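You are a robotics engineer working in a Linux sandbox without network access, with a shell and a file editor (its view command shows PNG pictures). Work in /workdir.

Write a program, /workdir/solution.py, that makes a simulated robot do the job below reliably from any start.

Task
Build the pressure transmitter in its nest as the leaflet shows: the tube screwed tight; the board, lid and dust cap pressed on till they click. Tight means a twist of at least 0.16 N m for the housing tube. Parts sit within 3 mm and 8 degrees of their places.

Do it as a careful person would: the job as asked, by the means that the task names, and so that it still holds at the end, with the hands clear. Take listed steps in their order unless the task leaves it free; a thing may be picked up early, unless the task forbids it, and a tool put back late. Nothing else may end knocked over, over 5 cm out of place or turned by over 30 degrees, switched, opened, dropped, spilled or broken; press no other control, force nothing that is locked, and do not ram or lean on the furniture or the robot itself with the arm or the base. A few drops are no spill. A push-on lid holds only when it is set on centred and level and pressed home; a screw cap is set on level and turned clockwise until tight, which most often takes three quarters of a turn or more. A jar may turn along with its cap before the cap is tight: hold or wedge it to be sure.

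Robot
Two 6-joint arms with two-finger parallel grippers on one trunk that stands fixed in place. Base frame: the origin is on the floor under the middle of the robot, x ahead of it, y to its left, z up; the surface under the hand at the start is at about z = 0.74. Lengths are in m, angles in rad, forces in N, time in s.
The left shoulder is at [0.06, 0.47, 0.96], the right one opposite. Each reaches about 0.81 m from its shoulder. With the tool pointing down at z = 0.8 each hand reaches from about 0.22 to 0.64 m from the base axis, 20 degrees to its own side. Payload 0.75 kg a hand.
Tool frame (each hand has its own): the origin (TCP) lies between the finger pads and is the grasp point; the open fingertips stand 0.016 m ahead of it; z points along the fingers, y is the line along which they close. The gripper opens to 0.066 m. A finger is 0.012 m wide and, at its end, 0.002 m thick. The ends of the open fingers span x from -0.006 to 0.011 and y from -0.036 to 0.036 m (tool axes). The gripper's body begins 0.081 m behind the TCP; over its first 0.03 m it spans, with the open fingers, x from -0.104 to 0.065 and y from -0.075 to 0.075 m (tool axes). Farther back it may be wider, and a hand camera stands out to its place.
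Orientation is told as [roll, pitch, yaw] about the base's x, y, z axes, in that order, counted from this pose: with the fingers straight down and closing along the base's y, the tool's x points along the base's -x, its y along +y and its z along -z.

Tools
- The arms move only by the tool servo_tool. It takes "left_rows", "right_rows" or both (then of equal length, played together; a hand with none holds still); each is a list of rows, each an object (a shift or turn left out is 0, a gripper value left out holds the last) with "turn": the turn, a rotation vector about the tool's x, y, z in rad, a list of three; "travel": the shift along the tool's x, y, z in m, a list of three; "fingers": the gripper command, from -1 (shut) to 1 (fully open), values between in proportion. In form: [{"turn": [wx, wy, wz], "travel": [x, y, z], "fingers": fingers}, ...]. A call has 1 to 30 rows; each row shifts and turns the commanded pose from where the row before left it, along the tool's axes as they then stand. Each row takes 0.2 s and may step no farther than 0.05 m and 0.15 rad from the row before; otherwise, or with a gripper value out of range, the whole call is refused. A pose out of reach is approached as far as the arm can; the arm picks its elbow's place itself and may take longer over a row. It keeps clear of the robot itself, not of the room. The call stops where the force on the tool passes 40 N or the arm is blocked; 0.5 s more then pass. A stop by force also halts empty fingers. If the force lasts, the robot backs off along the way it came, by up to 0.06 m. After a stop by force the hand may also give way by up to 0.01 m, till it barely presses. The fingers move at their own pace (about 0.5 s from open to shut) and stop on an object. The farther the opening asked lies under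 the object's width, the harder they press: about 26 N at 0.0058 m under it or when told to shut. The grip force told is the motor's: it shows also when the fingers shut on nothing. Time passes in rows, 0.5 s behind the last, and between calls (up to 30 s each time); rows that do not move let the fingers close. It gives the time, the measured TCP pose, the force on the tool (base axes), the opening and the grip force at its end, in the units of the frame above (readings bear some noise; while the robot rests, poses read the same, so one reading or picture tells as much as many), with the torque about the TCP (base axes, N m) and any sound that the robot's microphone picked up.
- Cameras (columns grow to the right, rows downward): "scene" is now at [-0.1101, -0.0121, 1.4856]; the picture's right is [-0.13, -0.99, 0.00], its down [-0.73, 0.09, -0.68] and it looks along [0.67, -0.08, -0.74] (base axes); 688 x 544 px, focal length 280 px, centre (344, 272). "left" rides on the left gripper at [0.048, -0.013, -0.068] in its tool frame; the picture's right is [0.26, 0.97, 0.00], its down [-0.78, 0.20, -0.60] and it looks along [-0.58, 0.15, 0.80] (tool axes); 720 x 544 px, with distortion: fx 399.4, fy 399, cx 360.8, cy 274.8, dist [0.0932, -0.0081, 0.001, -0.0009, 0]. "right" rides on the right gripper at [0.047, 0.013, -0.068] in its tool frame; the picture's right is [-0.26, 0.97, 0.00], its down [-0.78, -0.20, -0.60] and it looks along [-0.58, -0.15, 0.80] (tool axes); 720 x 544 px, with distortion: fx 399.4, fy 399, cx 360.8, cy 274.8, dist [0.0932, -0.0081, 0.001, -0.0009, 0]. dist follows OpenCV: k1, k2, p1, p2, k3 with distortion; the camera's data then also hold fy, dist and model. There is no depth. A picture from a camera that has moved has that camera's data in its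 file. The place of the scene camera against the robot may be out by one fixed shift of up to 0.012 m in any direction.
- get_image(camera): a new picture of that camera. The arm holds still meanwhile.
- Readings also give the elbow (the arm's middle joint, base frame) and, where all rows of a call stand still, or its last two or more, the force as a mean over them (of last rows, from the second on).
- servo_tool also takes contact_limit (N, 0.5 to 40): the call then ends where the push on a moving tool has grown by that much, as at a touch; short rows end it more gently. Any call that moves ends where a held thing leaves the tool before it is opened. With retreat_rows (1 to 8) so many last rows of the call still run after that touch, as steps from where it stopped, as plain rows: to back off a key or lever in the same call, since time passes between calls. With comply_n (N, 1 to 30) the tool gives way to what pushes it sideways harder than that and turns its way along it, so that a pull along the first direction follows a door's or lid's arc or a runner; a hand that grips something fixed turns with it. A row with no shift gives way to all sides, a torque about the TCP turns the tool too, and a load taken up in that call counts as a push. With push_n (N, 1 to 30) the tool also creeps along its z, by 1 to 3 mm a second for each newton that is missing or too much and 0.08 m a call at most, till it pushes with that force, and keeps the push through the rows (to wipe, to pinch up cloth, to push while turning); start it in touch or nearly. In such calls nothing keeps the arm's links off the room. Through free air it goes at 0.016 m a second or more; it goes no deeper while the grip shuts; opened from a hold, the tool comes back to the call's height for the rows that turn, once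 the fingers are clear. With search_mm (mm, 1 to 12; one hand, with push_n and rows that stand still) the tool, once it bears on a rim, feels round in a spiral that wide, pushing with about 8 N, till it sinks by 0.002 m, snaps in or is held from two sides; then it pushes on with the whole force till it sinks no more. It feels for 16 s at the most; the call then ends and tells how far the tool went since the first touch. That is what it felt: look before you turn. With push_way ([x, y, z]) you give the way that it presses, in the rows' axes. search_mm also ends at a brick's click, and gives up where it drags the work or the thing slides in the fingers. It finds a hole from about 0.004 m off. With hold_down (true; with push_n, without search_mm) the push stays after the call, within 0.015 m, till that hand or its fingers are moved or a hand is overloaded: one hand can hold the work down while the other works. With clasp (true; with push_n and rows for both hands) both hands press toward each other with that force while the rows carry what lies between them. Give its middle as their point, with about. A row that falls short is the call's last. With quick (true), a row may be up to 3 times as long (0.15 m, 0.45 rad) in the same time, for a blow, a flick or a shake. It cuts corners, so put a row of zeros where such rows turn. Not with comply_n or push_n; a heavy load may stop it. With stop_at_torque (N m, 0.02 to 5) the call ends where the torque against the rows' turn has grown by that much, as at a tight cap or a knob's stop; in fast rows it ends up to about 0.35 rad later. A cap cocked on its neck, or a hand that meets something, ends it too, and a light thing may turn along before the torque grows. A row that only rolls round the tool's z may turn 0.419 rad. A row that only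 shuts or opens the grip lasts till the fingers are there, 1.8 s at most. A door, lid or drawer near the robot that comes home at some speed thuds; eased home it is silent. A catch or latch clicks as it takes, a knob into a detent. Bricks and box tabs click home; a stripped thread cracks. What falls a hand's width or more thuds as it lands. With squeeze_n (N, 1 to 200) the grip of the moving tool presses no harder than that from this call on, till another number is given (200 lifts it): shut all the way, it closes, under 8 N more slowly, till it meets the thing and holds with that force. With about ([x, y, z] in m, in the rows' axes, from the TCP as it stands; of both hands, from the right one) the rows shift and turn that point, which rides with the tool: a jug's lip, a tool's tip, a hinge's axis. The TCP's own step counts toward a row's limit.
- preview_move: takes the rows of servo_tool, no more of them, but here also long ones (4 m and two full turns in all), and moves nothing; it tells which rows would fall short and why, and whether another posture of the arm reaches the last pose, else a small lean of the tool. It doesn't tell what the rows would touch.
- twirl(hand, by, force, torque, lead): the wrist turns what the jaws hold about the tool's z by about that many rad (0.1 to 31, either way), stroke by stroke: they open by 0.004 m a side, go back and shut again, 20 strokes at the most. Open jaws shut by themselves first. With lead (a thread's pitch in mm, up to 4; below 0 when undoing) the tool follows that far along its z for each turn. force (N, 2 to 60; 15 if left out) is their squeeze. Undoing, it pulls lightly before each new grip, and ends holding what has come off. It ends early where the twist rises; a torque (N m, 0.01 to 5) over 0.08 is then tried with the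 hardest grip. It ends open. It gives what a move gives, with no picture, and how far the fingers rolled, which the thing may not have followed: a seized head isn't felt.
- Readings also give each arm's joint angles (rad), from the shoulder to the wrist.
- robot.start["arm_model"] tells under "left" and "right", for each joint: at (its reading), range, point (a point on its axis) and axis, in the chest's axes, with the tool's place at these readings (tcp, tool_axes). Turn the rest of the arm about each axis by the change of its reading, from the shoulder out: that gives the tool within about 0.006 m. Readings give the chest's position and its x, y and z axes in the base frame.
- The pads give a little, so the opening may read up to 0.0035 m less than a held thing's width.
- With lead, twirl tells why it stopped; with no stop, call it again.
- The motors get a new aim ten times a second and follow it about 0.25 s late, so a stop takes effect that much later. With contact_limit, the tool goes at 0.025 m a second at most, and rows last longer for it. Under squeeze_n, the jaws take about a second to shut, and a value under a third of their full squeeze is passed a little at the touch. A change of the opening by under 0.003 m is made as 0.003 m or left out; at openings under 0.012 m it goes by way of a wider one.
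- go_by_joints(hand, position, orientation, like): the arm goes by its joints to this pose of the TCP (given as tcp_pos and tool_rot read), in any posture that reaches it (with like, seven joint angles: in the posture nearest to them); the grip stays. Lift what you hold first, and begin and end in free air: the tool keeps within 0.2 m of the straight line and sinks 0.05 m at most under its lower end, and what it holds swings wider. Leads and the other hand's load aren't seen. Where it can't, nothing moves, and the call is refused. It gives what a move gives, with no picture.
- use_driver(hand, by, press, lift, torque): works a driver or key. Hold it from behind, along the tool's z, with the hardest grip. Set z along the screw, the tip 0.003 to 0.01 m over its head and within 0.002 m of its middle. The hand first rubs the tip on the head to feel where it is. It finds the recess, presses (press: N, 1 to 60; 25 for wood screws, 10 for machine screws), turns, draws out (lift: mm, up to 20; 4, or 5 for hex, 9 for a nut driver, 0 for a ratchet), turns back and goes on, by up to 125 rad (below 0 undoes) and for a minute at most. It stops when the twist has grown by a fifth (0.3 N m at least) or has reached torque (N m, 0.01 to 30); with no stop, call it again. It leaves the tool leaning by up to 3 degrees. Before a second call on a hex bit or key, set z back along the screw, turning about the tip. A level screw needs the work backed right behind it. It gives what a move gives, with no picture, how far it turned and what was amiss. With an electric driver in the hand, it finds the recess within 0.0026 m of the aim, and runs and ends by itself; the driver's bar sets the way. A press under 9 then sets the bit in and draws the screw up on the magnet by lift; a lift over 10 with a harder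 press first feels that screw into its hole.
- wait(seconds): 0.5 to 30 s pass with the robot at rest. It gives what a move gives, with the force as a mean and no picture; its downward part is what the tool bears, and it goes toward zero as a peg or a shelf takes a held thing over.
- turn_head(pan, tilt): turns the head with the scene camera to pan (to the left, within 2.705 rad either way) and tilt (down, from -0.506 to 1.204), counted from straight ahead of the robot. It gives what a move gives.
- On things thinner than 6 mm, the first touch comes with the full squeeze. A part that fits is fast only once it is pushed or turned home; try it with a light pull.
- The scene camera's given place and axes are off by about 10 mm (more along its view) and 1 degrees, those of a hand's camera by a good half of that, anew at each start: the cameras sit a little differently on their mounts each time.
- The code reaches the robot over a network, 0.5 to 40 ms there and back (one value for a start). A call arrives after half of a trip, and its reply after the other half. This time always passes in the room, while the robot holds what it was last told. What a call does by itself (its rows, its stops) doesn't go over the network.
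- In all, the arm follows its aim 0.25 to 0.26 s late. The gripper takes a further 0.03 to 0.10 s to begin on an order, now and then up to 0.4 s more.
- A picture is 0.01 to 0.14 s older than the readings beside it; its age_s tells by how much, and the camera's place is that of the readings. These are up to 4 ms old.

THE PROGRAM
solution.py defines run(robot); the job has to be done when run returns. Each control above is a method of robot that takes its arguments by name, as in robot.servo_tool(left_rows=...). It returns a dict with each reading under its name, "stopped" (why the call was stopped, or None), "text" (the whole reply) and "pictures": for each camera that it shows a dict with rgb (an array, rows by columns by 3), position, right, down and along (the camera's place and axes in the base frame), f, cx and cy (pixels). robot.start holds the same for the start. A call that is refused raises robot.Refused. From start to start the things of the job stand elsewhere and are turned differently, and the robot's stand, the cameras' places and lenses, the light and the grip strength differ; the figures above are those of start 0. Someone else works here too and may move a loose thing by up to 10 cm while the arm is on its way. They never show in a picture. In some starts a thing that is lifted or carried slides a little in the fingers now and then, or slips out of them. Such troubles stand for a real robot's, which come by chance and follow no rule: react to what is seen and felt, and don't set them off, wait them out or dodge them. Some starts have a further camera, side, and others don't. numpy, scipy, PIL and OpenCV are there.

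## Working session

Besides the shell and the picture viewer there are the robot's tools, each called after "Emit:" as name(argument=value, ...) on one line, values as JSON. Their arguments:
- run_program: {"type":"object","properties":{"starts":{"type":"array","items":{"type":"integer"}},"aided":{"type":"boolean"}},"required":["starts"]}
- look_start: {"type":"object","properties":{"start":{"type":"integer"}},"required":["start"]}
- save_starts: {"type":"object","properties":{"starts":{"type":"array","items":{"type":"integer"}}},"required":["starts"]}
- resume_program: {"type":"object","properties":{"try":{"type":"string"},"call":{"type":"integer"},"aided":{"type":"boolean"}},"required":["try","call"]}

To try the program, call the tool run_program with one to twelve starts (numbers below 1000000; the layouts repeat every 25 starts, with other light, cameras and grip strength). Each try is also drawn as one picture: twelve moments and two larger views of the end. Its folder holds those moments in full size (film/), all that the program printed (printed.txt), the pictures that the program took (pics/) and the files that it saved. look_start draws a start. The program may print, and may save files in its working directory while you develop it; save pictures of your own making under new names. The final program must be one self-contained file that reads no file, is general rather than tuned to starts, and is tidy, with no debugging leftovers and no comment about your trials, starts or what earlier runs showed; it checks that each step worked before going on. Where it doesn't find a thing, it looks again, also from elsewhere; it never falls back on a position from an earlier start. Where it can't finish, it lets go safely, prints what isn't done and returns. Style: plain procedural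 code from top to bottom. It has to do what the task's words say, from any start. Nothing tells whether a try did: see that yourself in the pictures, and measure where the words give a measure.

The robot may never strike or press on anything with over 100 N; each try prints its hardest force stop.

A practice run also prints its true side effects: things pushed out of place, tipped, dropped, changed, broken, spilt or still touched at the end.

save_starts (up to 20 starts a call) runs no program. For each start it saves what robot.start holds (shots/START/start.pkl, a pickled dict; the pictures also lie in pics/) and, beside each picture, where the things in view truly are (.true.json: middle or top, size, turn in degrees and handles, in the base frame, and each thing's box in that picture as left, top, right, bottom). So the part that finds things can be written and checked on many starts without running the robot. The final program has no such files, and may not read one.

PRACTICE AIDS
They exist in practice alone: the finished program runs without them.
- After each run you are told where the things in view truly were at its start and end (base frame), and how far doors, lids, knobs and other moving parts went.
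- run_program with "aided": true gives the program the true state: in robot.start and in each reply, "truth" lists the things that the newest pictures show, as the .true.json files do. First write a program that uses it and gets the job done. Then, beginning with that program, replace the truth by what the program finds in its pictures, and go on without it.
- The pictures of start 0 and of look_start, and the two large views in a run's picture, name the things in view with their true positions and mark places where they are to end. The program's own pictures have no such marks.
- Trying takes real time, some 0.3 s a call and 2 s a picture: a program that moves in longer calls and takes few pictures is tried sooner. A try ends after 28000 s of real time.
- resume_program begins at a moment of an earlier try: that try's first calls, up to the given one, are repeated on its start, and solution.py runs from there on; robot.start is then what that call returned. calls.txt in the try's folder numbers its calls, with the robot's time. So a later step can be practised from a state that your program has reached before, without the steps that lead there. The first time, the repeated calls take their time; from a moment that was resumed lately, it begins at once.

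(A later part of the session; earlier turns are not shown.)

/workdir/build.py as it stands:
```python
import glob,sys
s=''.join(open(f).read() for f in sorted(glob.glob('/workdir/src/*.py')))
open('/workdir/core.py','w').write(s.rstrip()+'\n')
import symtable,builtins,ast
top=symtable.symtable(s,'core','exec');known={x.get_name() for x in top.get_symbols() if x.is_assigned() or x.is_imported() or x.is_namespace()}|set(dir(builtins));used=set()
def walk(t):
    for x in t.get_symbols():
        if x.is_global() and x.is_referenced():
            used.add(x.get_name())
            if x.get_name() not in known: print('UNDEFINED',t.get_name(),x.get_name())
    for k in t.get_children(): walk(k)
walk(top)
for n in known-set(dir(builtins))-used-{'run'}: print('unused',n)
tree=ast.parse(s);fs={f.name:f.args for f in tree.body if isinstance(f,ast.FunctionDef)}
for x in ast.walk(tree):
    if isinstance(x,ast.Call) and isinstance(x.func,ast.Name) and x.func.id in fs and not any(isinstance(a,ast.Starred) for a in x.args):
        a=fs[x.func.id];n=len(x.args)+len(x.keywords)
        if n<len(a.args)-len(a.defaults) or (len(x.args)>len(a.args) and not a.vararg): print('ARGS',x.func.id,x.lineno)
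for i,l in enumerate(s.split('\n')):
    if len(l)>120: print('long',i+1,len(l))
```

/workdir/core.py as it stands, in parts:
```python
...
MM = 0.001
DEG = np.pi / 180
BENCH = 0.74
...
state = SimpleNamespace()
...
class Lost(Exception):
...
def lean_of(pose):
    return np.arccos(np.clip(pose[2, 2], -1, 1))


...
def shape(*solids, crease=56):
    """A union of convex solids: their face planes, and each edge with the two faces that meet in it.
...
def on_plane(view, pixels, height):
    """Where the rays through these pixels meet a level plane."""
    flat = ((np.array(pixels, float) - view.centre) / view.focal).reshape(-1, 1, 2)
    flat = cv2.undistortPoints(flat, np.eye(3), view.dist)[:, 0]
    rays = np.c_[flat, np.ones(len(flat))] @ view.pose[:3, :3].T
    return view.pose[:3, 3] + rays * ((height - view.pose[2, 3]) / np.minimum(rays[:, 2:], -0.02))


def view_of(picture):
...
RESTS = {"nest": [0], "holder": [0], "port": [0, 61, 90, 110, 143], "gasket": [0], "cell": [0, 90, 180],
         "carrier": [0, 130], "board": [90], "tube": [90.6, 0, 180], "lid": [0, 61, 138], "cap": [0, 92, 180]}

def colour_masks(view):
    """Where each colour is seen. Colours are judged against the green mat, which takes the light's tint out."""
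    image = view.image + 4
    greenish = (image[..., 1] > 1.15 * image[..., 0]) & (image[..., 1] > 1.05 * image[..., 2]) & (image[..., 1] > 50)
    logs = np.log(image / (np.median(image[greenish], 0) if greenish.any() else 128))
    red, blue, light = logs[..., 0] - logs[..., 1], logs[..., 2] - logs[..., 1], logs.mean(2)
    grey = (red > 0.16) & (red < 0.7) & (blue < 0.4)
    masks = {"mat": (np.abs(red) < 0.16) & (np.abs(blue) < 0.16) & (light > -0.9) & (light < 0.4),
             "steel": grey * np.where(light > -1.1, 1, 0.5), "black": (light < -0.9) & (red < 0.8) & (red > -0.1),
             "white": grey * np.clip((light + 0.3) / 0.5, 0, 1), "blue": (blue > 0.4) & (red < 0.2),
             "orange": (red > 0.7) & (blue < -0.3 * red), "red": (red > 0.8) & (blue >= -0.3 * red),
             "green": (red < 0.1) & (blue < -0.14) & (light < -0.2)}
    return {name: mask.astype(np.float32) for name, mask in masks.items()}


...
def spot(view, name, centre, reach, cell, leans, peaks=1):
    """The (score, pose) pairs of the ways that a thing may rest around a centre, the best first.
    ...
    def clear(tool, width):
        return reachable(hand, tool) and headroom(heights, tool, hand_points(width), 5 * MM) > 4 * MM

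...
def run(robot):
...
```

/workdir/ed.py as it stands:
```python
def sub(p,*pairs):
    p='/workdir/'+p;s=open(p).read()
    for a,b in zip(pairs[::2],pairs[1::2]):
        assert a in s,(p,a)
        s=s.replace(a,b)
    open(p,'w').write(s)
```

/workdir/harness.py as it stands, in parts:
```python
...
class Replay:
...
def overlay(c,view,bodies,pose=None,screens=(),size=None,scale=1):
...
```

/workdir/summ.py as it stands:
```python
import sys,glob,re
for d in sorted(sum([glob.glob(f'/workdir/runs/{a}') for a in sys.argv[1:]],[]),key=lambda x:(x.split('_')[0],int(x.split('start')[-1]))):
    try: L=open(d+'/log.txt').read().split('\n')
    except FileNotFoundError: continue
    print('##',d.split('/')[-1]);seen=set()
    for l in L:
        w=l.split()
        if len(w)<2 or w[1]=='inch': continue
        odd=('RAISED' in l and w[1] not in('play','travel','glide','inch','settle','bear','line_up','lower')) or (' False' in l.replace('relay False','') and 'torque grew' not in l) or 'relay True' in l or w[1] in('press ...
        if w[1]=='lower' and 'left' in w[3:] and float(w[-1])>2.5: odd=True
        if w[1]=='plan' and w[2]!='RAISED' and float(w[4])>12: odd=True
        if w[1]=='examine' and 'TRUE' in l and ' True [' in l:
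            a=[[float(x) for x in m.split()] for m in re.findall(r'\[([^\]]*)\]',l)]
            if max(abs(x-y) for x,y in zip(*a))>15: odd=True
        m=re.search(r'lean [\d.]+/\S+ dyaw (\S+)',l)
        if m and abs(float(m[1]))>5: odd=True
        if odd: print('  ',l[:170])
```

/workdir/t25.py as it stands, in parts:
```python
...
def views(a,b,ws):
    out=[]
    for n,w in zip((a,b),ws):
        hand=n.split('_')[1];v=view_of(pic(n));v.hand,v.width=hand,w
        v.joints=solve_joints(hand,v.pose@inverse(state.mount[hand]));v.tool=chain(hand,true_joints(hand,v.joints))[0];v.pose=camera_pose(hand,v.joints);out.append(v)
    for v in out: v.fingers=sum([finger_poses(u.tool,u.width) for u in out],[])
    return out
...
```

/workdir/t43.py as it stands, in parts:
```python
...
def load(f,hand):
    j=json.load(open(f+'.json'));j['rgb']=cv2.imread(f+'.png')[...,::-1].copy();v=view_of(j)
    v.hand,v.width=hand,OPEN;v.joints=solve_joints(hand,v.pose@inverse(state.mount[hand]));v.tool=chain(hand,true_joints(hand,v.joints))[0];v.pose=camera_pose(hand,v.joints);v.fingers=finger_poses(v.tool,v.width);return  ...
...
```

Emit:
run_program(starts=[115,116,117,118,119,120,121,122,123,124,125,103])

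```text
start 115: the program ran to its end; ended at 1009 s after 688 calls; force stops 0; side effects: none; picture: runs/065_start115/film.png
truly, at the start (base frame, m): pressure port middle [0.489, 0.321, 0.766], turned 135.0 degrees; sealing gasket middle [0.366, 0.199, 0.772], turned -88.0 degrees; measuring cell middle [0.518, 0.108, 0.747], turned -119.0 degrees; board carrier middle [0.516, -0.117, 0.752], turned 88.0 degrees; circuit board middle [0.367, 0.164, 0.781], turned -88.0 degrees; housing tube middle [0.411, -0.29, 0.761], turned 136.0 degrees; connector lid middle [0.494, 0.183, 0.754], turned 149.0 degrees; dust cap middle [0.432, -0.18, 0.748], turned -2.0 degrees; parts holder middle [0.365, 0.209, 0.757], turned -88.0 degrees; brass bush middle [0.725, 0.479, 0.755], turned -180.0 degrees
truly, at the end (base frame, m): pressure port middle [0.45, 0.0, 0.777], turned 88.0 degrees; housing tube middle [0.45, 0.0, 0.825], turned -75.0 degrees; connector lid middle [0.45, 0.0, 0.873], turned 134.0 degrees; dust cap middle [0.45, 0.0, 0.883], turned -1.0 degrees; parts holder middle [0.366, 0.209, 0.757], turned -88.0 degrees
The transmitter is built.

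start 116: the program ran to its end; ended at 961 s after 629 calls; force stops 0; side effects: none; picture: runs/065_start116/film.png
truly, at the start (base frame, m): pressure port middle [0.571, -0.173, 0.766], turned -157.0 degrees; sealing gasket middle [0.354, 0.075, 0.772], turned -83.0 degrees; measuring cell middle [0.57, 0.122, 0.747], turned 149.0 degrees; board carrier middle [0.454, 0.102, 0.752], turned -54.0 degrees; circuit board middle [0.359, 0.04, 0.781], turned -83.0 degrees; housing tube middle [0.606, -0.301, 0.761], turned 165.0 degrees; connector lid middle [0.356, -0.185, 0.754], turned -57.0 degrees; dust cap middle [0.344, -0.066, 0.748], turned -40.0 degrees; parts holder middle [0.353, 0.085, 0.757], turned -83.0 degrees
truly, at the end (base frame, m): pressure port middle [0.45, -0.1, 0.777], turned -32.0 degrees; housing tube middle [0.45, -0.1, 0.825], turned 148.0 degrees; connector lid middle [0.45, -0.1, 0.873], turned -57.0 degrees; dust cap middle [0.45, -0.1, 0.883], turned -60.0 degrees; parts holder middle [0.353, 0.085, 0.757], turned -83.0 degrees
The transmitter is built.

start 117: the program ran to its end; ended at 1108 s after 720 calls; force stops 0; side effects: none; picture: runs/065_start117/film.png
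truly, at the start (base frame, m): pressure port middle [0.361, 0.093, 0.766], turned 148.0 degrees; sealing gasket middle [0.436, 0.138, 0.772], turned -90.0 degrees; measuring cell middle [0.351, -0.153, 0.747], turned -167.0 degrees; board carrier middle [0.371, 0.018, 0.752], turned -91.0 degrees; circuit board middle [0.436, 0.103, 0.781], turned -90.0 degrees; housing tube middle [0.508, -0.144, 0.761], turned -146.0 degrees; connector lid middle [0.467, -0.243, 0.754], turned 19.0 degrees; dust cap middle [0.53, -0.042, 0.748], turned 138.0 degrees; parts holder middle [0.436, 0.148, 0.757], turned -90.0 degrees; transmitter leaflet middle [0.704, -0.1, 0.873], turned -91.0 degrees
truly, at the end (base frame, m): pressure port middle [0.45, -0.05, 0.777], turned 28.0 degrees; housing tube middle [0.45, -0.05, 0.825], turned -25.0 degrees; connector lid middle [0.45, -0.05, 0.873], turned 34.0 degrees; dust cap middle [0.45, -0.05, 0.883], turned 121.0 degrees; parts holder middle [0.436, 0.148, 0.757], turned -90.0 degrees
The transmitter is built.

start 118: the program ran to its end; ended at 1083 s after 695 calls; force stops 0; side effects: none; picture: runs/065_start118/film.png
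truly, at the start (base frame, m): pressure port middle [0.358, 0.097, 0.766], turned -75.0 degrees; sealing gasket middle [0.575, 0.107, 0.772], turned -83.0 degrees; measuring cell middle [0.489, -0.234, 0.747], turned 164.0 degrees; board carrier middle [0.482, 0.163, 0.752], turned 139.0 degrees; circuit board middle [0.58, 0.072, 0.781], turned -83.0 degrees; housing tube middle [0.554, -0.027, 0.761], turned 24.0 degrees; connector lid middle [0.502, -0.167, 0.754], turned -40.0 degrees; dust cap middle [0.568, -0.111, 0.748], turned 100.0 degrees; transmitter leaflet middle [0.764, -0.069, 0.873], turned -95.0 degrees; parts holder middle [0.574, 0.117, 0.757], turned -83.0 degrees
truly, at the end (base frame, m): pressure port middle [0.45, -0.05, 0.777], turned 149.0 degrees; housing tube middle [0.45, -0.05, 0.825], turned 154.0 degrees; connector lid middle [0.45, -0.05, 0.873], turned -25.0 degrees; dust cap middle [0.45, -0.05, 0.883], turned 121.0 degrees
The transmitter is built.

start 119: the program ran to its end; ended at 571 s after 268 calls; force stops 0; side effects: none; picture: runs/065_start119/film.png
truly, at the start (base frame, m): pressure port middle [0.316, 0.06, 0.766], turned -44.0 degrees; sealing gasket middle [0.462, -0.007, 0.772], turned -68.0 degrees; measuring cell middle [0.605, 0.105, 0.747], turned 4.0 degrees; board carrier middle [0.566, 0.015, 0.752], turned 113.0 degrees; circuit board middle [0.475, -0.04, 0.781], turned -68.0 degrees; housing tube middle [0.531, -0.298, 0.76], turned 5.0 degrees; connector lid middle [0.362, -0.141, 0.754], turned 60.0 degrees; dust cap middle [0.45, -0.513, 0.748], turned -92.0 degrees; parts holder middle [0.458, 0.002, 0.757], turned -68.0 degrees; transmitter leaflet middle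 [0.739, -0.265, 0.873], turned -95.0 degrees
truly, at the end (base frame, m): pressure port middle [0.316, 0.06, 0.766], turned -44.0 degrees; sealing gasket middle [0.462, -0.007, 0.772], turned -68.0 degrees; measuring cell middle [0.605, 0.105, 0.747], turned 4.0 degrees; board carrier middle [0.566, 0.015, 0.752], turned 113.0 degrees; circuit board middle [0.475, -0.04, 0.781], turned -68.0 degrees; housing tube middle [0.531, -0.298, 0.76], turned 5.0 degrees; connector lid middle [0.362, -0.141, 0.754], turned 60.0 degrees; dust cap middle [0.45, -0.513, 0.748], turned -92.0 degrees
Stopped: the lid was not found.
Not done: port, gasket, cell, carrier, board, tube, lid, cap.

start 120: the program ran to its end; ended at 1154 s after 804 calls; force stops 0; side effects: none; picture: runs/065_start120/film.png
truly, at the start (base frame, m): pressure port middle [0.485, 0.198, 0.76], turned 79.0 degrees; sealing gasket middle [0.575, 0.212, 0.772], turned -63.0 degrees; measuring cell middle [0.556, -0.085, 0.747], turned 99.0 degrees; board carrier middle [0.492, 0.098, 0.752], turned 154.0 degrees; circuit board middle [0.59, 0.18, 0.781], turned -63.0 degrees; housing tube middle [0.39, -0.008, 0.761], turned -146.0 degrees; connector lid middle [0.485, -0.12, 0.754], turned -60.0 degrees; dust cap middle [0.465, -0.178, 0.748], turned -88.0 degrees; parts holder middle [0.57, 0.221, 0.757], turned -63.0 degrees
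truly, at the end (base frame, m): pressure port middle [0.5, 0.0, 0.777], turned -92.0 degrees; housing tube middle [0.5, 0.0, 0.825], turned 178.0 degrees; connector lid middle [0.5, 0.0, 0.873], turned -61.0 degrees; dust cap middle [0.5, 0.0, 0.883], turned -89.0 degrees; parts holder middle [0.571, 0.221, 0.757], turned -62.0 degrees
The transmitter is built.

start 121: the program ran to its end; ended at 1087 s after 716 calls; force stops 0; side effects: none; picture: runs/065_start121/film.png
truly, at the start (base frame, m): pressure port middle [0.321, 0.218, 0.766], turned -114.0 degrees; sealing gasket middle [0.516, 0.221, 0.772], turned -57.0 degrees; measuring cell middle [0.571, -0.019, 0.747], turned 156.0 degrees; board carrier middle [0.518, 0.082, 0.752], turned 136.0 degrees; circuit board middle [0.535, 0.192, 0.781], turned -57.0 degrees; housing tube middle [0.489, -0.079, 0.761], turned -8.0 degrees; connector lid middle [0.32, -0.253, 0.754], turned -174.0 degrees; dust cap middle [0.447, -0.285, 0.748], turned 28.0 degrees; parts holder middle [0.511, 0.229, 0.757], turned -57.0 degrees; transmitter leaflet middle [0.739, 0.124, 0.873], turned -86.0 degrees
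truly, at the end (base frame, m): pressure port middle [0.45, 0.0, 0.777], turned -152.0 degrees; housing tube middle [0.45, 0.0, 0.825], turned -80.0 degrees; connector lid middle [0.45, 0.0, 0.873], turned 143.0 degrees; dust cap middle [0.45, 0.0, 0.883], turned 43.0 degrees; parts holder middle [0.511, 0.229, 0.757], turned -57.0 degrees
The transmitter is built.

start 122: the program ran to its end; ended at 1129 s after 757 calls; force stops 0; side effects: none; picture: runs/065_start122/film.png
truly, at the start (base frame, m): pressure port middle [0.577, 0.299, 0.766], turned 153.0 degrees; sealing gasket middle [0.553, 0.162, 0.772], turned -68.0 degrees; measuring cell middle [0.39, -0.039, 0.747], turned -137.0 degrees; board carrier middle [0.29, 0.142, 0.752], turned 20.0 degrees; circuit board middle [0.566, 0.129, 0.781], turned -68.0 degrees; housing tube middle [0.634, -0.33, 0.761], turned 26.0 degrees; connector lid middle [0.452, -0.22, 0.754], turned -133.0 degrees; dust cap middle [0.59, 0.059, 0.748], turned 54.0 degrees; parts holder middle [0.55, 0.171, 0.757], turned -68.0 degrees
truly, at the end (base frame, m): pressure port middle [0.5, 0.0, 0.777], turned -151.0 degrees; housing tube middle [0.5, 0.0, 0.825], turned -173.0 degrees; connector lid middle [0.5, 0.0, 0.873], turned -104.0 degrees; dust cap middle [0.5, 0.0, 0.883], turned 61.0 degrees
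The transmitter is built.

start 123: the program ran to its end; ended at 979 s after 658 calls; force stops 0; side effects: none; picture: runs/065_start123/film.png
truly, at the start (base frame, m): pressure port middle [0.427, 0.084, 0.766], turned -110.0 degrees; sealing gasket middle [0.428, 0.221, 0.772], turned -76.0 degrees; measuring cell middle [0.481, -0.117, 0.747], turned -12.0 degrees; board carrier middle [0.553, 0.344, 0.752], turned -37.0 degrees; circuit board middle [0.436, 0.187, 0.781], turned -76.0 degrees; housing tube middle [0.356, -0.08, 0.761], turned 151.0 degrees; connector lid middle [0.384, 0.011, 0.754], turned -158.0 degrees; dust cap middle [0.355, -0.178, 0.748], turned -141.0 degrees; parts holder middle [0.426, 0.23, 0.757], turned -76.0 degrees; transmitter leaflet middle [0.699, -0.107, 0.873], turned -92.0 degrees
truly, at the end (base frame, m): pressure port middle [0.45, 0.0, 0.777], turned -152.0 degrees; housing tube middle [0.45, 0.0, 0.825], turned 179.0 degrees; connector lid middle [0.45, 0.0, 0.873], turned -143.0 degrees; dust cap middle [0.45, 0.0, 0.883], turned -119.0 degrees; parts holder middle [0.426, 0.23, 0.757], turned -75.0 degrees
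The transmitter is built.

start 124: the program ran to its end; ended at 1077 s after 696 calls; force stops 0; side effects: none; picture: runs/065_start124/film.png
truly, at the start (base frame, m): pressure port middle [0.338, 0.02, 0.766], turned 70.0 degrees; sealing gasket middle [0.413, 0.233, 0.772], turned -116.0 degrees; measuring cell middle [0.425, 0.026, 0.747], turned 106.0 degrees; board carrier middle [0.547, 0.095, 0.752], turned 176.0 degrees; circuit board middle [0.397, 0.201, 0.781], turned -116.0 degrees; housing tube middle [0.59, -0.232, 0.761], turned 90.0 degrees; connector lid middle [0.27, -0.152, 0.754], turned -37.0 degrees; dust cap middle [0.362, -0.077, 0.748], turned 152.0 degrees; parts holder middle [0.417, 0.242, 0.757], turned -116.0 degrees; transmitter leaflet middle [0.737, 0.051, 0.873], turned -76.0 degrees
truly, at the end (base frame, m): pressure port middle [0.45, 0.1, 0.777], turned 88.0 degrees; housing tube middle [0.45, 0.1, 0.825], turned -108.0 degrees; connector lid middle [0.45, 0.1, 0.873], turned 8.0 degrees; dust cap middle [0.45, 0.1, 0.883], turned -179.0 degrees; parts holder middle [0.417, 0.241, 0.757], turned -116.0 degrees
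The transmitter is built.

start 125: the program ran to its end; ended at 1071 s after 741 calls; force stops 0; side effects: none; picture: runs/065_start125/film.png
truly, at the start (base frame, m): pressure port middle [0.354, 0.103, 0.766], turned 108.0 degrees; sealing gasket middle [0.497, 0.217, 0.772], turned -84.0 degrees; measuring cell middle [0.35, 0.226, 0.747], turned -161.0 degrees; board carrier middle [0.388, -0.038, 0.752], turned 143.0 degrees; circuit board middle [0.501, 0.183, 0.781], turned -84.0 degrees; housing tube middle [0.398, -0.266, 0.761], turned 33.0 degrees; connector lid middle [0.479, -0.174, 0.754], turned -147.0 degrees; dust cap middle [0.555, -0.16, 0.748], turned -34.0 degrees; parts holder middle [0.496, 0.227, 0.757], turned -84.0 degrees; brass bush middle [0.725, 0.479, 0.755], turned -180.0 degrees; brass bush middle [0.726, 0.521, 0.755], turned -180.0 degrees
truly, at the end (base frame, m): pressure port middle [0.45, 0.0, 0.777], turned 88.0 degrees; housing tube middle [0.45, 0.0, 0.825], turned -77.0 degrees; connector lid middle [0.45, 0.0, 0.873], turned -147.0 degrees; dust cap middle [0.45, 0.0, 0.883], turned -30.0 degrees; parts holder middle [0.497, 0.227, 0.757], turned -83.0 degrees
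The transmitter is built.

start 103: the program ran to its end; ended at 1141 s after 752 calls; force stops 0; side effects: none; picture: runs/065_start103/film.png
truly, at the start (base frame, m): pressure port middle [0.434, 0.228, 0.766], turned 107.0 degrees; sealing gasket middle [0.327, 0.066, 0.772], turned -106.0 degrees; measuring cell middle [0.476, -0.009, 0.747], turned 17.0 degrees; board carrier middle [0.577, 0.052, 0.752], turned -95.0 degrees; circuit board middle [0.318, 0.032, 0.781], turned -106.0 degrees; housing tube middle [0.547, -0.25, 0.761], turned 15.0 degrees; connector lid middle [0.384, -0.267, 0.754], turned -139.0 degrees; dust cap middle [0.446, -0.287, 0.748], turned -92.0 degrees; parts holder middle [0.33, 0.076, 0.757], turned -106.0 degrees
truly, at the end (base frame, m): pressure port middle [0.45, -0.1, 0.777], turned 28.0 degrees; housing tube middle [0.45, -0.1, 0.825], turned 161.0 degrees; connector lid middle [0.45, -0.1, 0.873], turned -123.0 degrees; dust cap middle [0.45, -0.1, 0.883], turned -89.0 degrees; parts holder middle [0.329, 0.075, 0.757], turned -106.0 degrees
The transmitter is built.
```

```bash
cd /workdir && cp core.py solution.py && python3 summ.py '065*' | grep -v "relay True\|fasten  False\| lower " | cut -c1-150
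```

```text
## 065_start103
   51 examine   port False [441.   243.   763.85] lean 143 
   56 find   port True [377.75 268.88 759.17] lean 90 
   743 press_with_tips   
   END ['port', 'gasket', 'cell', 'carrier', 'board', 'tube', 'lid', 'cap'] 752 calls 1398 s; clock 1140.7
## 065_start115
   END ['port', 'gasket', 'cell', 'carrier', 'board', 'tube', 'lid', 'cap'] 688 calls 1276 s; clock 1008.9
## 065_start116
   114 travel right False 
   114 travel right False 
   END ['port', 'gasket', 'cell', 'carrier', 'board', 'tube', 'lid', 'cap'] 629 calls 1253 s; clock 960.6
## 065_start117
   711 press_with_tips   
   END ['port', 'gasket', 'cell', 'carrier', 'board', 'tube', 'lid', 'cap'] 720 calls 1354 s; clock 1107.7
## 065_start118
   53 examine   port False [372.    99.   763.85] lean 143 
   58 find   port True [404.73 191.72 759.86] lean 61 
   END ['port', 'gasket', 'cell', 'carrier', 'board', 'tube', 'lid', 'cap'] 695 calls 1306 s; clock 1082.6
## 065_start119
   63 examine   lid False [ 354.   -144.    754.24] lean 138 
   68 examine   lid False 
   70 examine   lid False 
   74 examine   lid False 
   76 examine   lid False 
   80 examine   lid False 
   82 examine   lid False 
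   92 examine   lid False 
   98 examine   lid False 
   108 examine   lid False 
   114 examine   lid False 
   156 examine   lid False 
   162 examine   lid False 
   216 examine   lid False 
   266 find  RAISED Stuck('the lid was not found') 
   266 take_stock  RAISED Stuck('the lid was not found') 
   END [] 268 calls 610 s; clock 571.0
## 065_start120
   END ['port', 'gasket', 'cell', 'carrier', 'board', 'tube', 'lid', 'cap'] 804 calls 1464 s; clock 1154.1
## 065_start121
   707 press_with_tips   
   END ['port', 'gasket', 'cell', 'carrier', 'board', 'tube', 'lid', 'cap'] 716 calls 1360 s; clock 1087.3
## 065_start122
   END ['port', 'gasket', 'cell', 'carrier', 'board', 'tube', 'lid', 'cap'] 757 calls 1378 s; clock 1128.5
## 065_start123
   649 press_with_tips   
   END ['port', 'gasket', 'cell', 'carrier', 'board', 'tube', 'lid', 'cap'] 658 calls 1226 s; clock 979.3
## 065_start124
   687 press_with_tips   
   END ['port', 'gasket', 'cell', 'carrier', 'board', 'tube', 'lid', 'cap'] 696 calls 1325 s; clock 1076.7
## 065_start125
   582 resight   lid False [ 481.56 -172.95  753.67] lean 0 
   582 pick right RAISED Lost() w66.0
   732 press_with_tips   
   END ['port', 'gasket', 'cell', 'carrier', 'board', 'tube', 'lid', 'cap'] 741 calls 1358 s; clock 1070.9
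```

```bash
cd /workdir && cat > t48.py <<'E'
import sys,pickle,core as c,harness as H,numpy as np,cv2
from core import *
r=H.Replay(f'runs/{sys.argv[1]}/replies.pkl');name=sys.argv[2];rec=c.recognise;ir=c.is_real;out=[];tried=[]
def real(view,body):
    x=ir(view,body);tried.append(body);return x
def a(view,n,place,*k):
    tried.clear();b=rec(view,n,place,*k)
    if n==name:
        out.append((view,place,dict(state.things),state.furniture))
        print(r.i,[(round(float(s),2),round(lean_of(p)/DEG)) for s,p in spot(view,n,place,np.array([.045,.045]),MM,RESTS[n])[:3]],[(round(float(t.support),2),t.count,round(lean_of(t.pose)/DEG)) for t in sorted(tried,key=lambda t:-t.support)[:3]])
        if tried: ims.append(H.overlay(c,view,[(n,max(tried,key=lambda t:t.support).pose)],size=160,scale=3))
        if len(out)>=int(sys.argv[3]): raise SystemExit
    return b
c.recognise,c.is_real=a,real;ims=[]
try: c.run(r)
except SystemExit as e: print(e)
pickle.dump(out,open('v/views.pkl','wb'))
while len(ims)%3: ims.append(ims[0]*0)
cv2.imwrite('v/b.png',np.vstack([np.hstack(ims[i:i+3]) for i in range(0,len(ims),3)]))
E
python3 t48.py 065_start119 lid 6
```

```text
63 [(-0.43, 61), (-0.43, 61), (-0.43, 61)] []
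68 [(-0.41, 61), (-0.41, 61), (-0.42, 61)] []
70 [(-0.45, 61), (-0.45, 138), (-0.45, 61)] []
74 [(-0.5, 61), (-0.5, 61), (-0.5, 0)] []
76 [(-0.46, 138), (-0.46, 138), (-0.46, 138)] []
80 [(-0.48, 138), (-0.48, 138), (-0.48, 138)] []
Traceback (most recent call last):
  File "/workdir/t48.py", line 19, in <module>
    cv2.imwrite('v/b.png',np.vstack([np.hstack(ims[i:i+3]) for i in range(0,len(ims),3)]))
                          ~~~~~~~~~^^^^^^^^^^^^^^^^^^^^^^^^^^^^^^^^^^^^^^^^^^^^^^^^^^^^^^
ValueError: need at least one array to concatenate
```

View /workdir/v/b.png

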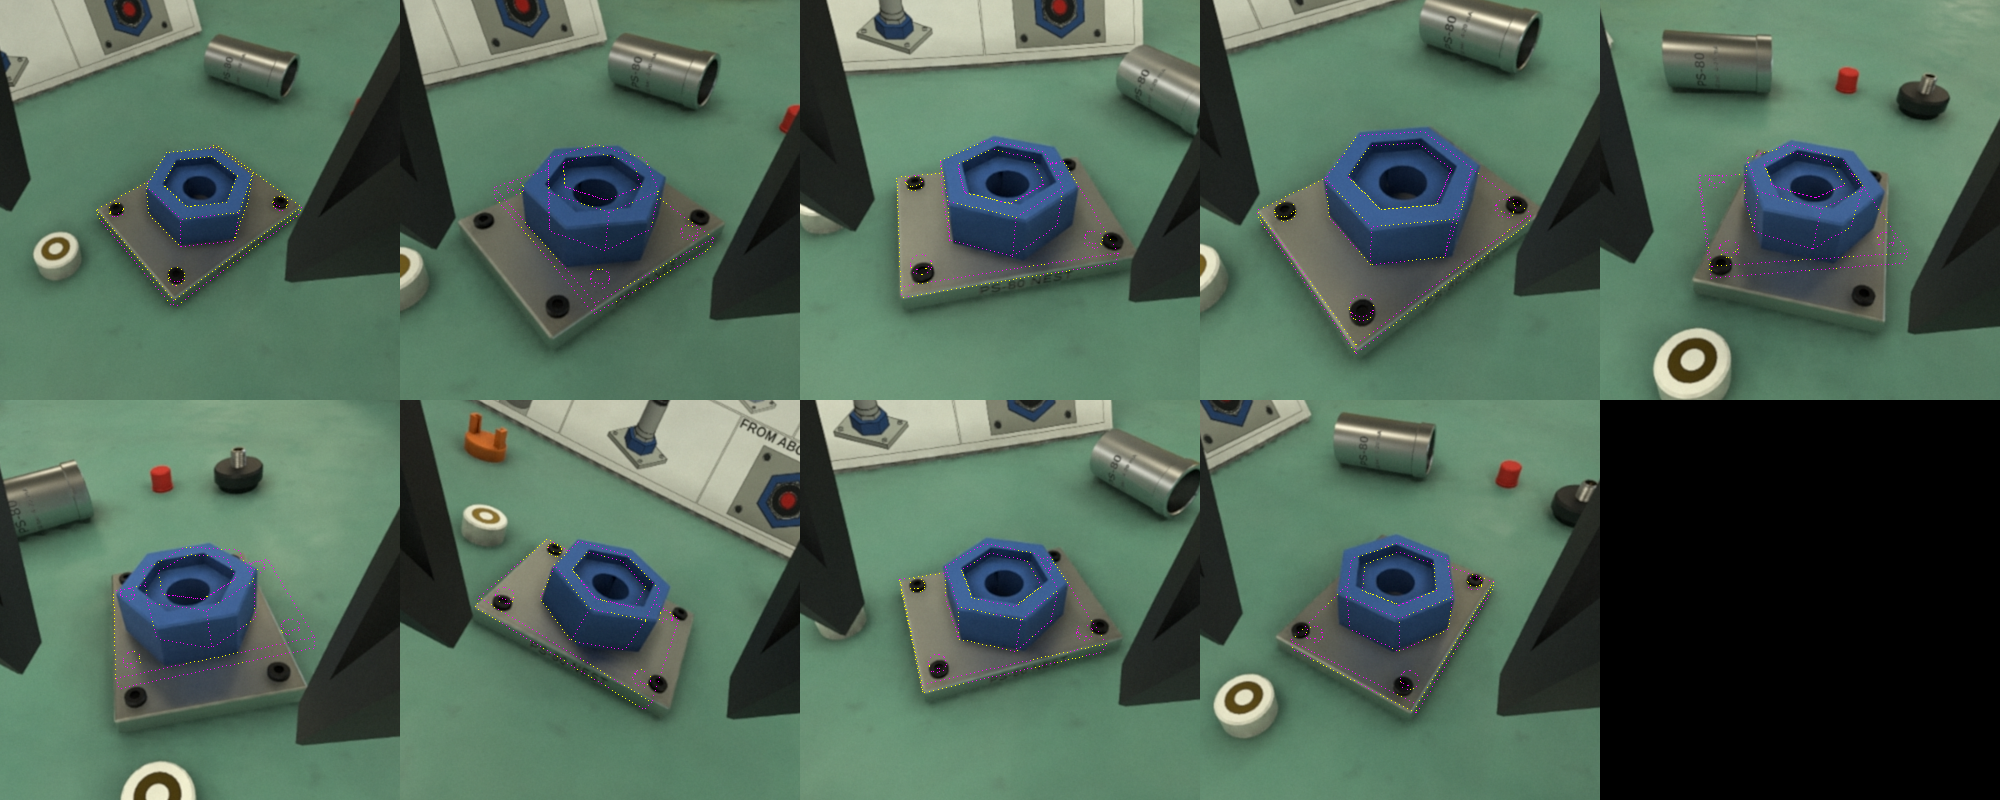

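```bash
cd /workdir && cat > t49.py <<'E'
import pickle,core as c,numpy as np,cv2
from core import *
ims=[]
for view,place,things,f in pickle.load(open('v/views.pkl','rb'))[:3]:
    m=colour_masks(view);image=view.image+4
    g=(image[...,1]>1.15*image[...,0])&(image[...,1]>1.05*image[...,2])&(image[...,1]>50)
    print(g.mean().round(3),np.median(image[g],0) if g.any() else None,'centre',np.median(image[330:400,300:420].reshape(-1,3),0),{k:round(float(v.mean()),2) for k,v in m.items()})
    a=view.rgb[::-1,::-1,::-1];b=(np.dstack([m['black'],m['mat'],m['steel']])[::-1,::-1]*255).astype(np.uint8)
    ims.append(cv2.resize(np.vstack([a,b]),None,fx=.6,fy=.6))
cv2.imwrite('v/b.png',np.hstack(ims))
E
python3 t49.py
```

```text
0.004 [41.492138 71.405396 33.033894] centre [118.33785 119.00439  84.47665] {'mat': 0.0, 'steel': 0.01, 'black': 0.0, 'white': 0.0, 'blue': 0.0, 'orange': 0.0, 'red': 0.23, 'green': 0.0}
0.004 [42.620213 73.41203  34.051804] centre [121.72325  122.36873   86.939476] {'mat': 0.0, 'steel': 0.01, 'black': 0.0, 'white': 0.0, 'blue': 0.0, 'orange': 0.0, 'red': 0.22, 'green': 0.0}
0.0 None centre [106.89104 109.13382  77.27466] {'mat': 0.0, 'steel': 0.17, 'black': 0.25, 'white': 0.02, 'blue': 0.0, 'orange': 0.0, 'red': 0.0, 'green': 0.61}
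```

View /workdir/v/b.png

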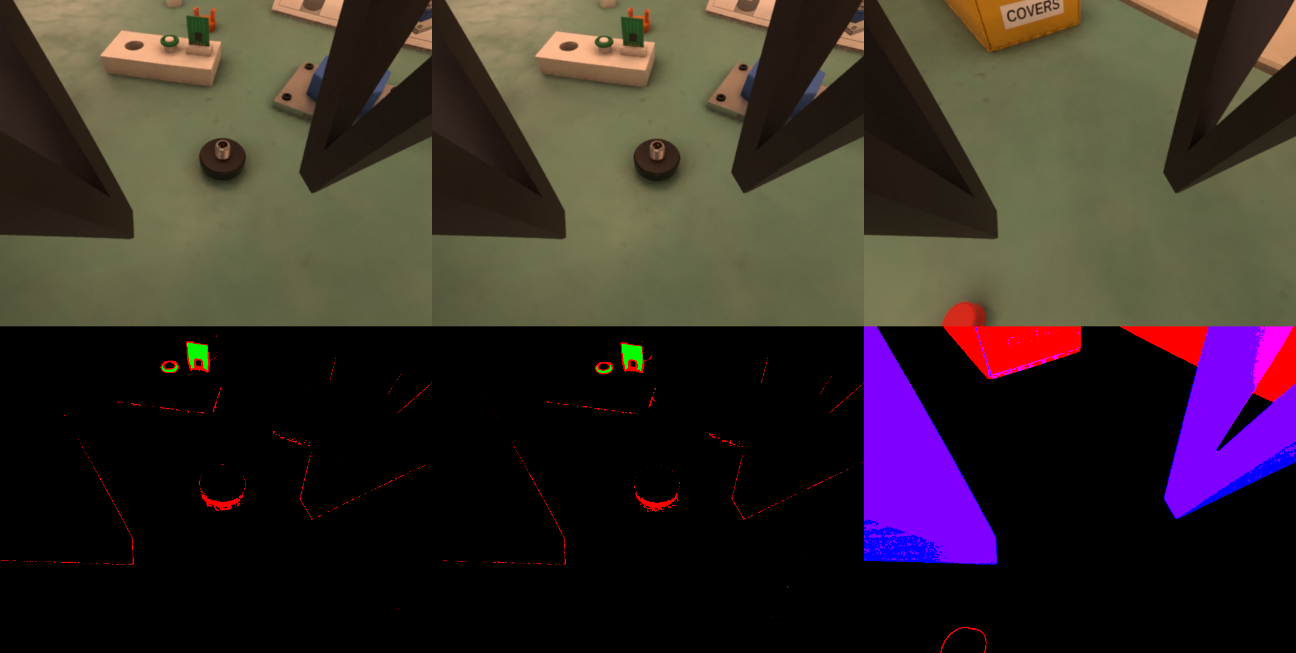

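```bash
cd /workdir && python3 - <<'E'
from ed import sub
sub('src/45_colour.py','''def colour_masks(view):
    """Where each colour is seen. Colours are judged against the green mat, which takes the light's tint out."""
    image = view.image + 4
    greenish = (image[..., 1] > 1.15 * image[..., 0]) & (image[..., 1] > 1.05 * image[..., 2]) & (image[..., 1] > 50)
    logs = np.log(image / (np.median(image[greenish], 0) if greenish.any() else 128))
''','''def mat_colour(view):
    """The colour that prevails where a picture shows the middle of the bench, leaving out the dark arms."""
    rows, columns = np.indices(view.image.shape[:2])[:, ::8, ::8].reshape(2, -1)
    places = on_plane(view, np.c_[columns, rows], BENCH)[:, :2]
    outside = np.maximum(np.abs(places - (0.44, 0)) - (0.24, 0.55), 0).sum(1)
    colours = view.image[rows, columns][outside <= np.percentile(outside, 5)]
    return np.median(colours[colours[:, 1] >= 0.5 * np.percentile(colours[:, 1], 75)], 0)


def colour_masks(view):
    """Where each colour is seen. Colours are judged against the green mat, which takes the light's tint out."""
    logs = np.log((view.image + 4) / (mat_colour(view) + 4))
''')
E
python3 build.py; python3 t49.py; cat > t50.py <<'E'
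import glob,json,cv2,numpy as np,core as c,re
from core import *
np.set_printoptions(precision=2,suppress=True,linewidth=200)
for d in sorted(glob.glob('runs/06[45]*')+glob.glob('runs/056_start9[0-6]')):
    out={}
    for f in sorted(glob.glob(d+'/pics/*.png'))[3:75:2]:
        j=json.load(open(f[:-3]+'json'));j['rgb']=cv2.imread(f)[...,::-1].copy();v=view_of(j);im=v.image+4
        g=(im[...,1]>1.15*im[...,0])&(im[...,1]>1.05*im[...,2])&(im[...,1]>50);new=np.log(mat_colour(v)+4)
        old=np.log(np.median(im[g],0)) if g.any() else new*0;ch=lambda x:np.array([x[0]-x[1],x[2]-x[1],x.mean()])
        out.setdefault(f.split('_')[-1][0],[]).append(np.r_[ch(new),ch(new)-ch(old)])
    print(d[5:],*[f"{k} {np.median(x,0)[:2]} ±{np.abs(np.array(x)[:,:2]-np.median(x,0)[:2]).max():.2f} d{np.abs(x).max(0)[3:]}" for k,x in sorted(out.items()) if k!='s'],'s',np.abs(out.get('s',[np.zeros(6)])).max(0)[3:])
E
python3 t50.py
```

```text
0.004 [41.492138 71.405396 33.033894] centre [118.33785 119.00439  84.47665] {'mat': 0.67, 'steel': 0.22, 'black': 0.25, 'white': 0.04, 'blue': 0.01, 'orange': 0.0, 'red': 0.0, 'green': 0.0}
0.004 [42.620213 73.41203  34.051804] centre [121.72325  122.36873   86.939476] {'mat': 0.67, 'steel': 0.22, 'black': 0.25, 'white': 0.04, 'blue': 0.01, 'orange': 0.0, 'red': 0.0, 'green': 0.0}
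0.0 None centre [106.89104 109.13382  77.27466] {'mat': 0.69, 'steel': 0.19, 'black': 0.24, 'white': 0.03, 'blue': 0.0, 'orange': 0.0, 'red': 0.01, 'green': 0.0}
056_start90 l [-0.27 -0.2 ] ±0.02 d[0.02 0.02 0.04] r [-0.33 -0.18] ±0.02 d[0.03 0.02 0.02] s [0. 0. 0.]
056_start93 l [-0.28 -0.22] ±0.03 d[0.02 0.02 0.06] r [-0.3 -0.2] ±0.03 d[0.03 0.02 0.02] s [0. 0. 0.]
056_start94 l [-0.26 -0.22] ±0.02 d[0.04 0.01 0.04] r [-0.26 -0.24] ±0.03 d[0.04 0.03 0.02] s [0.01 0.   0.01]
056_start95 l [-0.3  -0.17] ±0.06 d[0.06 0.02 0.07] r [-0.27 -0.19] ±0.03 d[0.04 0.01 0.03] s [0. 0. 0.]
056_start96 l [-0.26 -0.19] ±0.03 d[0.03 0.02 0.08] r [-0.28 -0.19] ±0.03 d[0.03 0.03 0.02] s [0.   0.   0.01]
064_start103 l [-0.31 -0.2 ] ±0.02 d[0.03 0.02 0.01] s [0.   0.   0.01]
064_start104 l [-0.31 -0.15] ±0.05 d[0.04 0.02 0.06] r [-0.3  -0.21] ±0.04 d[0.03 0.02 0.02] s [0.01 0.   0.  ]
064_start105 l [-0.29 -0.2 ] ±0.03 d[0.03 0.04 0.04] r [-0.28 -0.17] ±0.04 d[0.06 0.03 0.02] s [0. 0. 0.]
064_start106 l [-0.27 -0.2 ] ±0.05 d[0.05 0.04 0.06] r [-0.19 -0.24] ±0.01 d[0.02 0.01 0.01] s [0. 0. 0.]
064_start107 l [-0.31 -0.14] ±0.04 d[0.03 0.02 0.04] r [-0.27 -0.18] ±0.02 d[0.02 0.01 0.02] s [0.01 0.   0.01]
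064_start108 l [-0.3  -0.14] ±0.03 d[0.02 0.02 0.07] r [-0.33 -0.16] ±0.04 d[0.02 0.01 0.01] s [0.   0.   0.01]
064_start109 l [-0.29 -0.19] ±0.16 d[0.19 0.09 0.16] r [-0.28 -0.19] ±0.04 d[0.06 0.01 0.02] s [0. 0. 0.]
064_start110 l [-0.29 -0.15] ±0.03 d[0.03 0.04 0.07] r [-0.25 -0.17] ±0.03 d[0.04 0.02 0.01] s [0. 0. 0.]
064_start111 l [-0.27 -0.23] ±0.02 d[0.02 0.03 0.02] r [-0.31 -0.19] ±0.03 d[0.03 0.01 0.03] s [0.01 0.   0.  ]
064_start112 l [-0.32 -0.17] ±0.02 d[0.04 0.03 0.02] r [-0.27 -0.18] ±0.04 d[0.04 0.02 0.1 ] s [0.01 0.   0.01]
064_start113 l [-0.27 -0.16] ±0.06 d[0.1  0.05 0.04] r [-0.26 -0.17] ±0.04 d[0.08 0.03 0.02] s [0.   0.   0.01]
064_start114 l [-0.3  -0.19] ±0.06 d[0.06 0.02 0.04] r [-0.29 -0.18] ±0.03 d[0.05 0.02 0.01] s [0. 0. 0.]
065_start103 l [-0.31 -0.21] ±0.03 d[0.02 0.02 0.02] r [-0.31 -0.19] ±0.02 d[0.02 0.02 0.03] s [0.01 0.   0.01]
065_start115 l [-0.28 -0.24] ±0.02 d[0.01 0.01 0.03] r [-0.3  -0.21] ±0.03 d[0.03 0.02 0.02] s [0.   0.   0.01]
065_start116 l [-0.35 -0.15] ±0.02 d[0.02 0.02 0.02] r [-0.28 -0.2 ] ±0.02 d[0.03 0.02 0.03] s [0.   0.   0.01]
065_start117 l [-0.27 -0.23] ±0.03 d[0.03 0.01 0.02] r [-0.27 -0.21] ±0.03 d[0.05 0.04 0.02] s [0. 0. 0.]
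065_start118 l [-0.29 -0.2 ] ±0.02 d[0.02 0.01 0.05] r [-0.29 -0.21] ±0.06 d[0.06 0.03 0.02] s [0. 0. 0.]
065_start119 l [-0.31 -0.17] ±0.08 d[0.07 0.02 0.02] r [-0.   -0.34] ±0.01 d[0.48 0.41 4.71] s [0.01 0.   0.  ]
065_start120 l [-0.25 -0.17] ±0.04 d[0.07 0.04 0.04] r [-0.28 -0.17] ±0.04 d[0.05 0.02 0.02] s [0. 0. 0.]
065_start121 l [-0.28 -0.17] ±0.03 d[0.04 0.03 0.04] r [-0.31 -0.15] ±0.02 d[0.02 0.02 0.02] s [0.   0.   0.01]
065_start122 l [-0.31 -0.19] ±0.02 d[0.02 0.02 0.05] r [-0.25 -0.21] ±0.03 d[0.03 0.02 0.02] s [0. 0. 0.]
065_start123 l [-0.28 -0.21] ±0.05 d[0.06 0.03 0.03] r [-0.27 -0.21] ±0.03 d[0.04 0.02 0.02] s [0.01 0.   0.  ]
065_start124 l [-0.27 -0.22] ±0.02 d[0.02 0.02 0.02] r [-0.36 -0.16] ±0.01 d[0.02 0.01 0.01] s [0. 0. 0.]
065_start125 l [-0.29 -0.18] ±0.04 d[0.03 0.02 0.03] r [-0.26 -0.18] ±0.03 d[0.03 0.02 0.01] s [0. 0. 0.]
```

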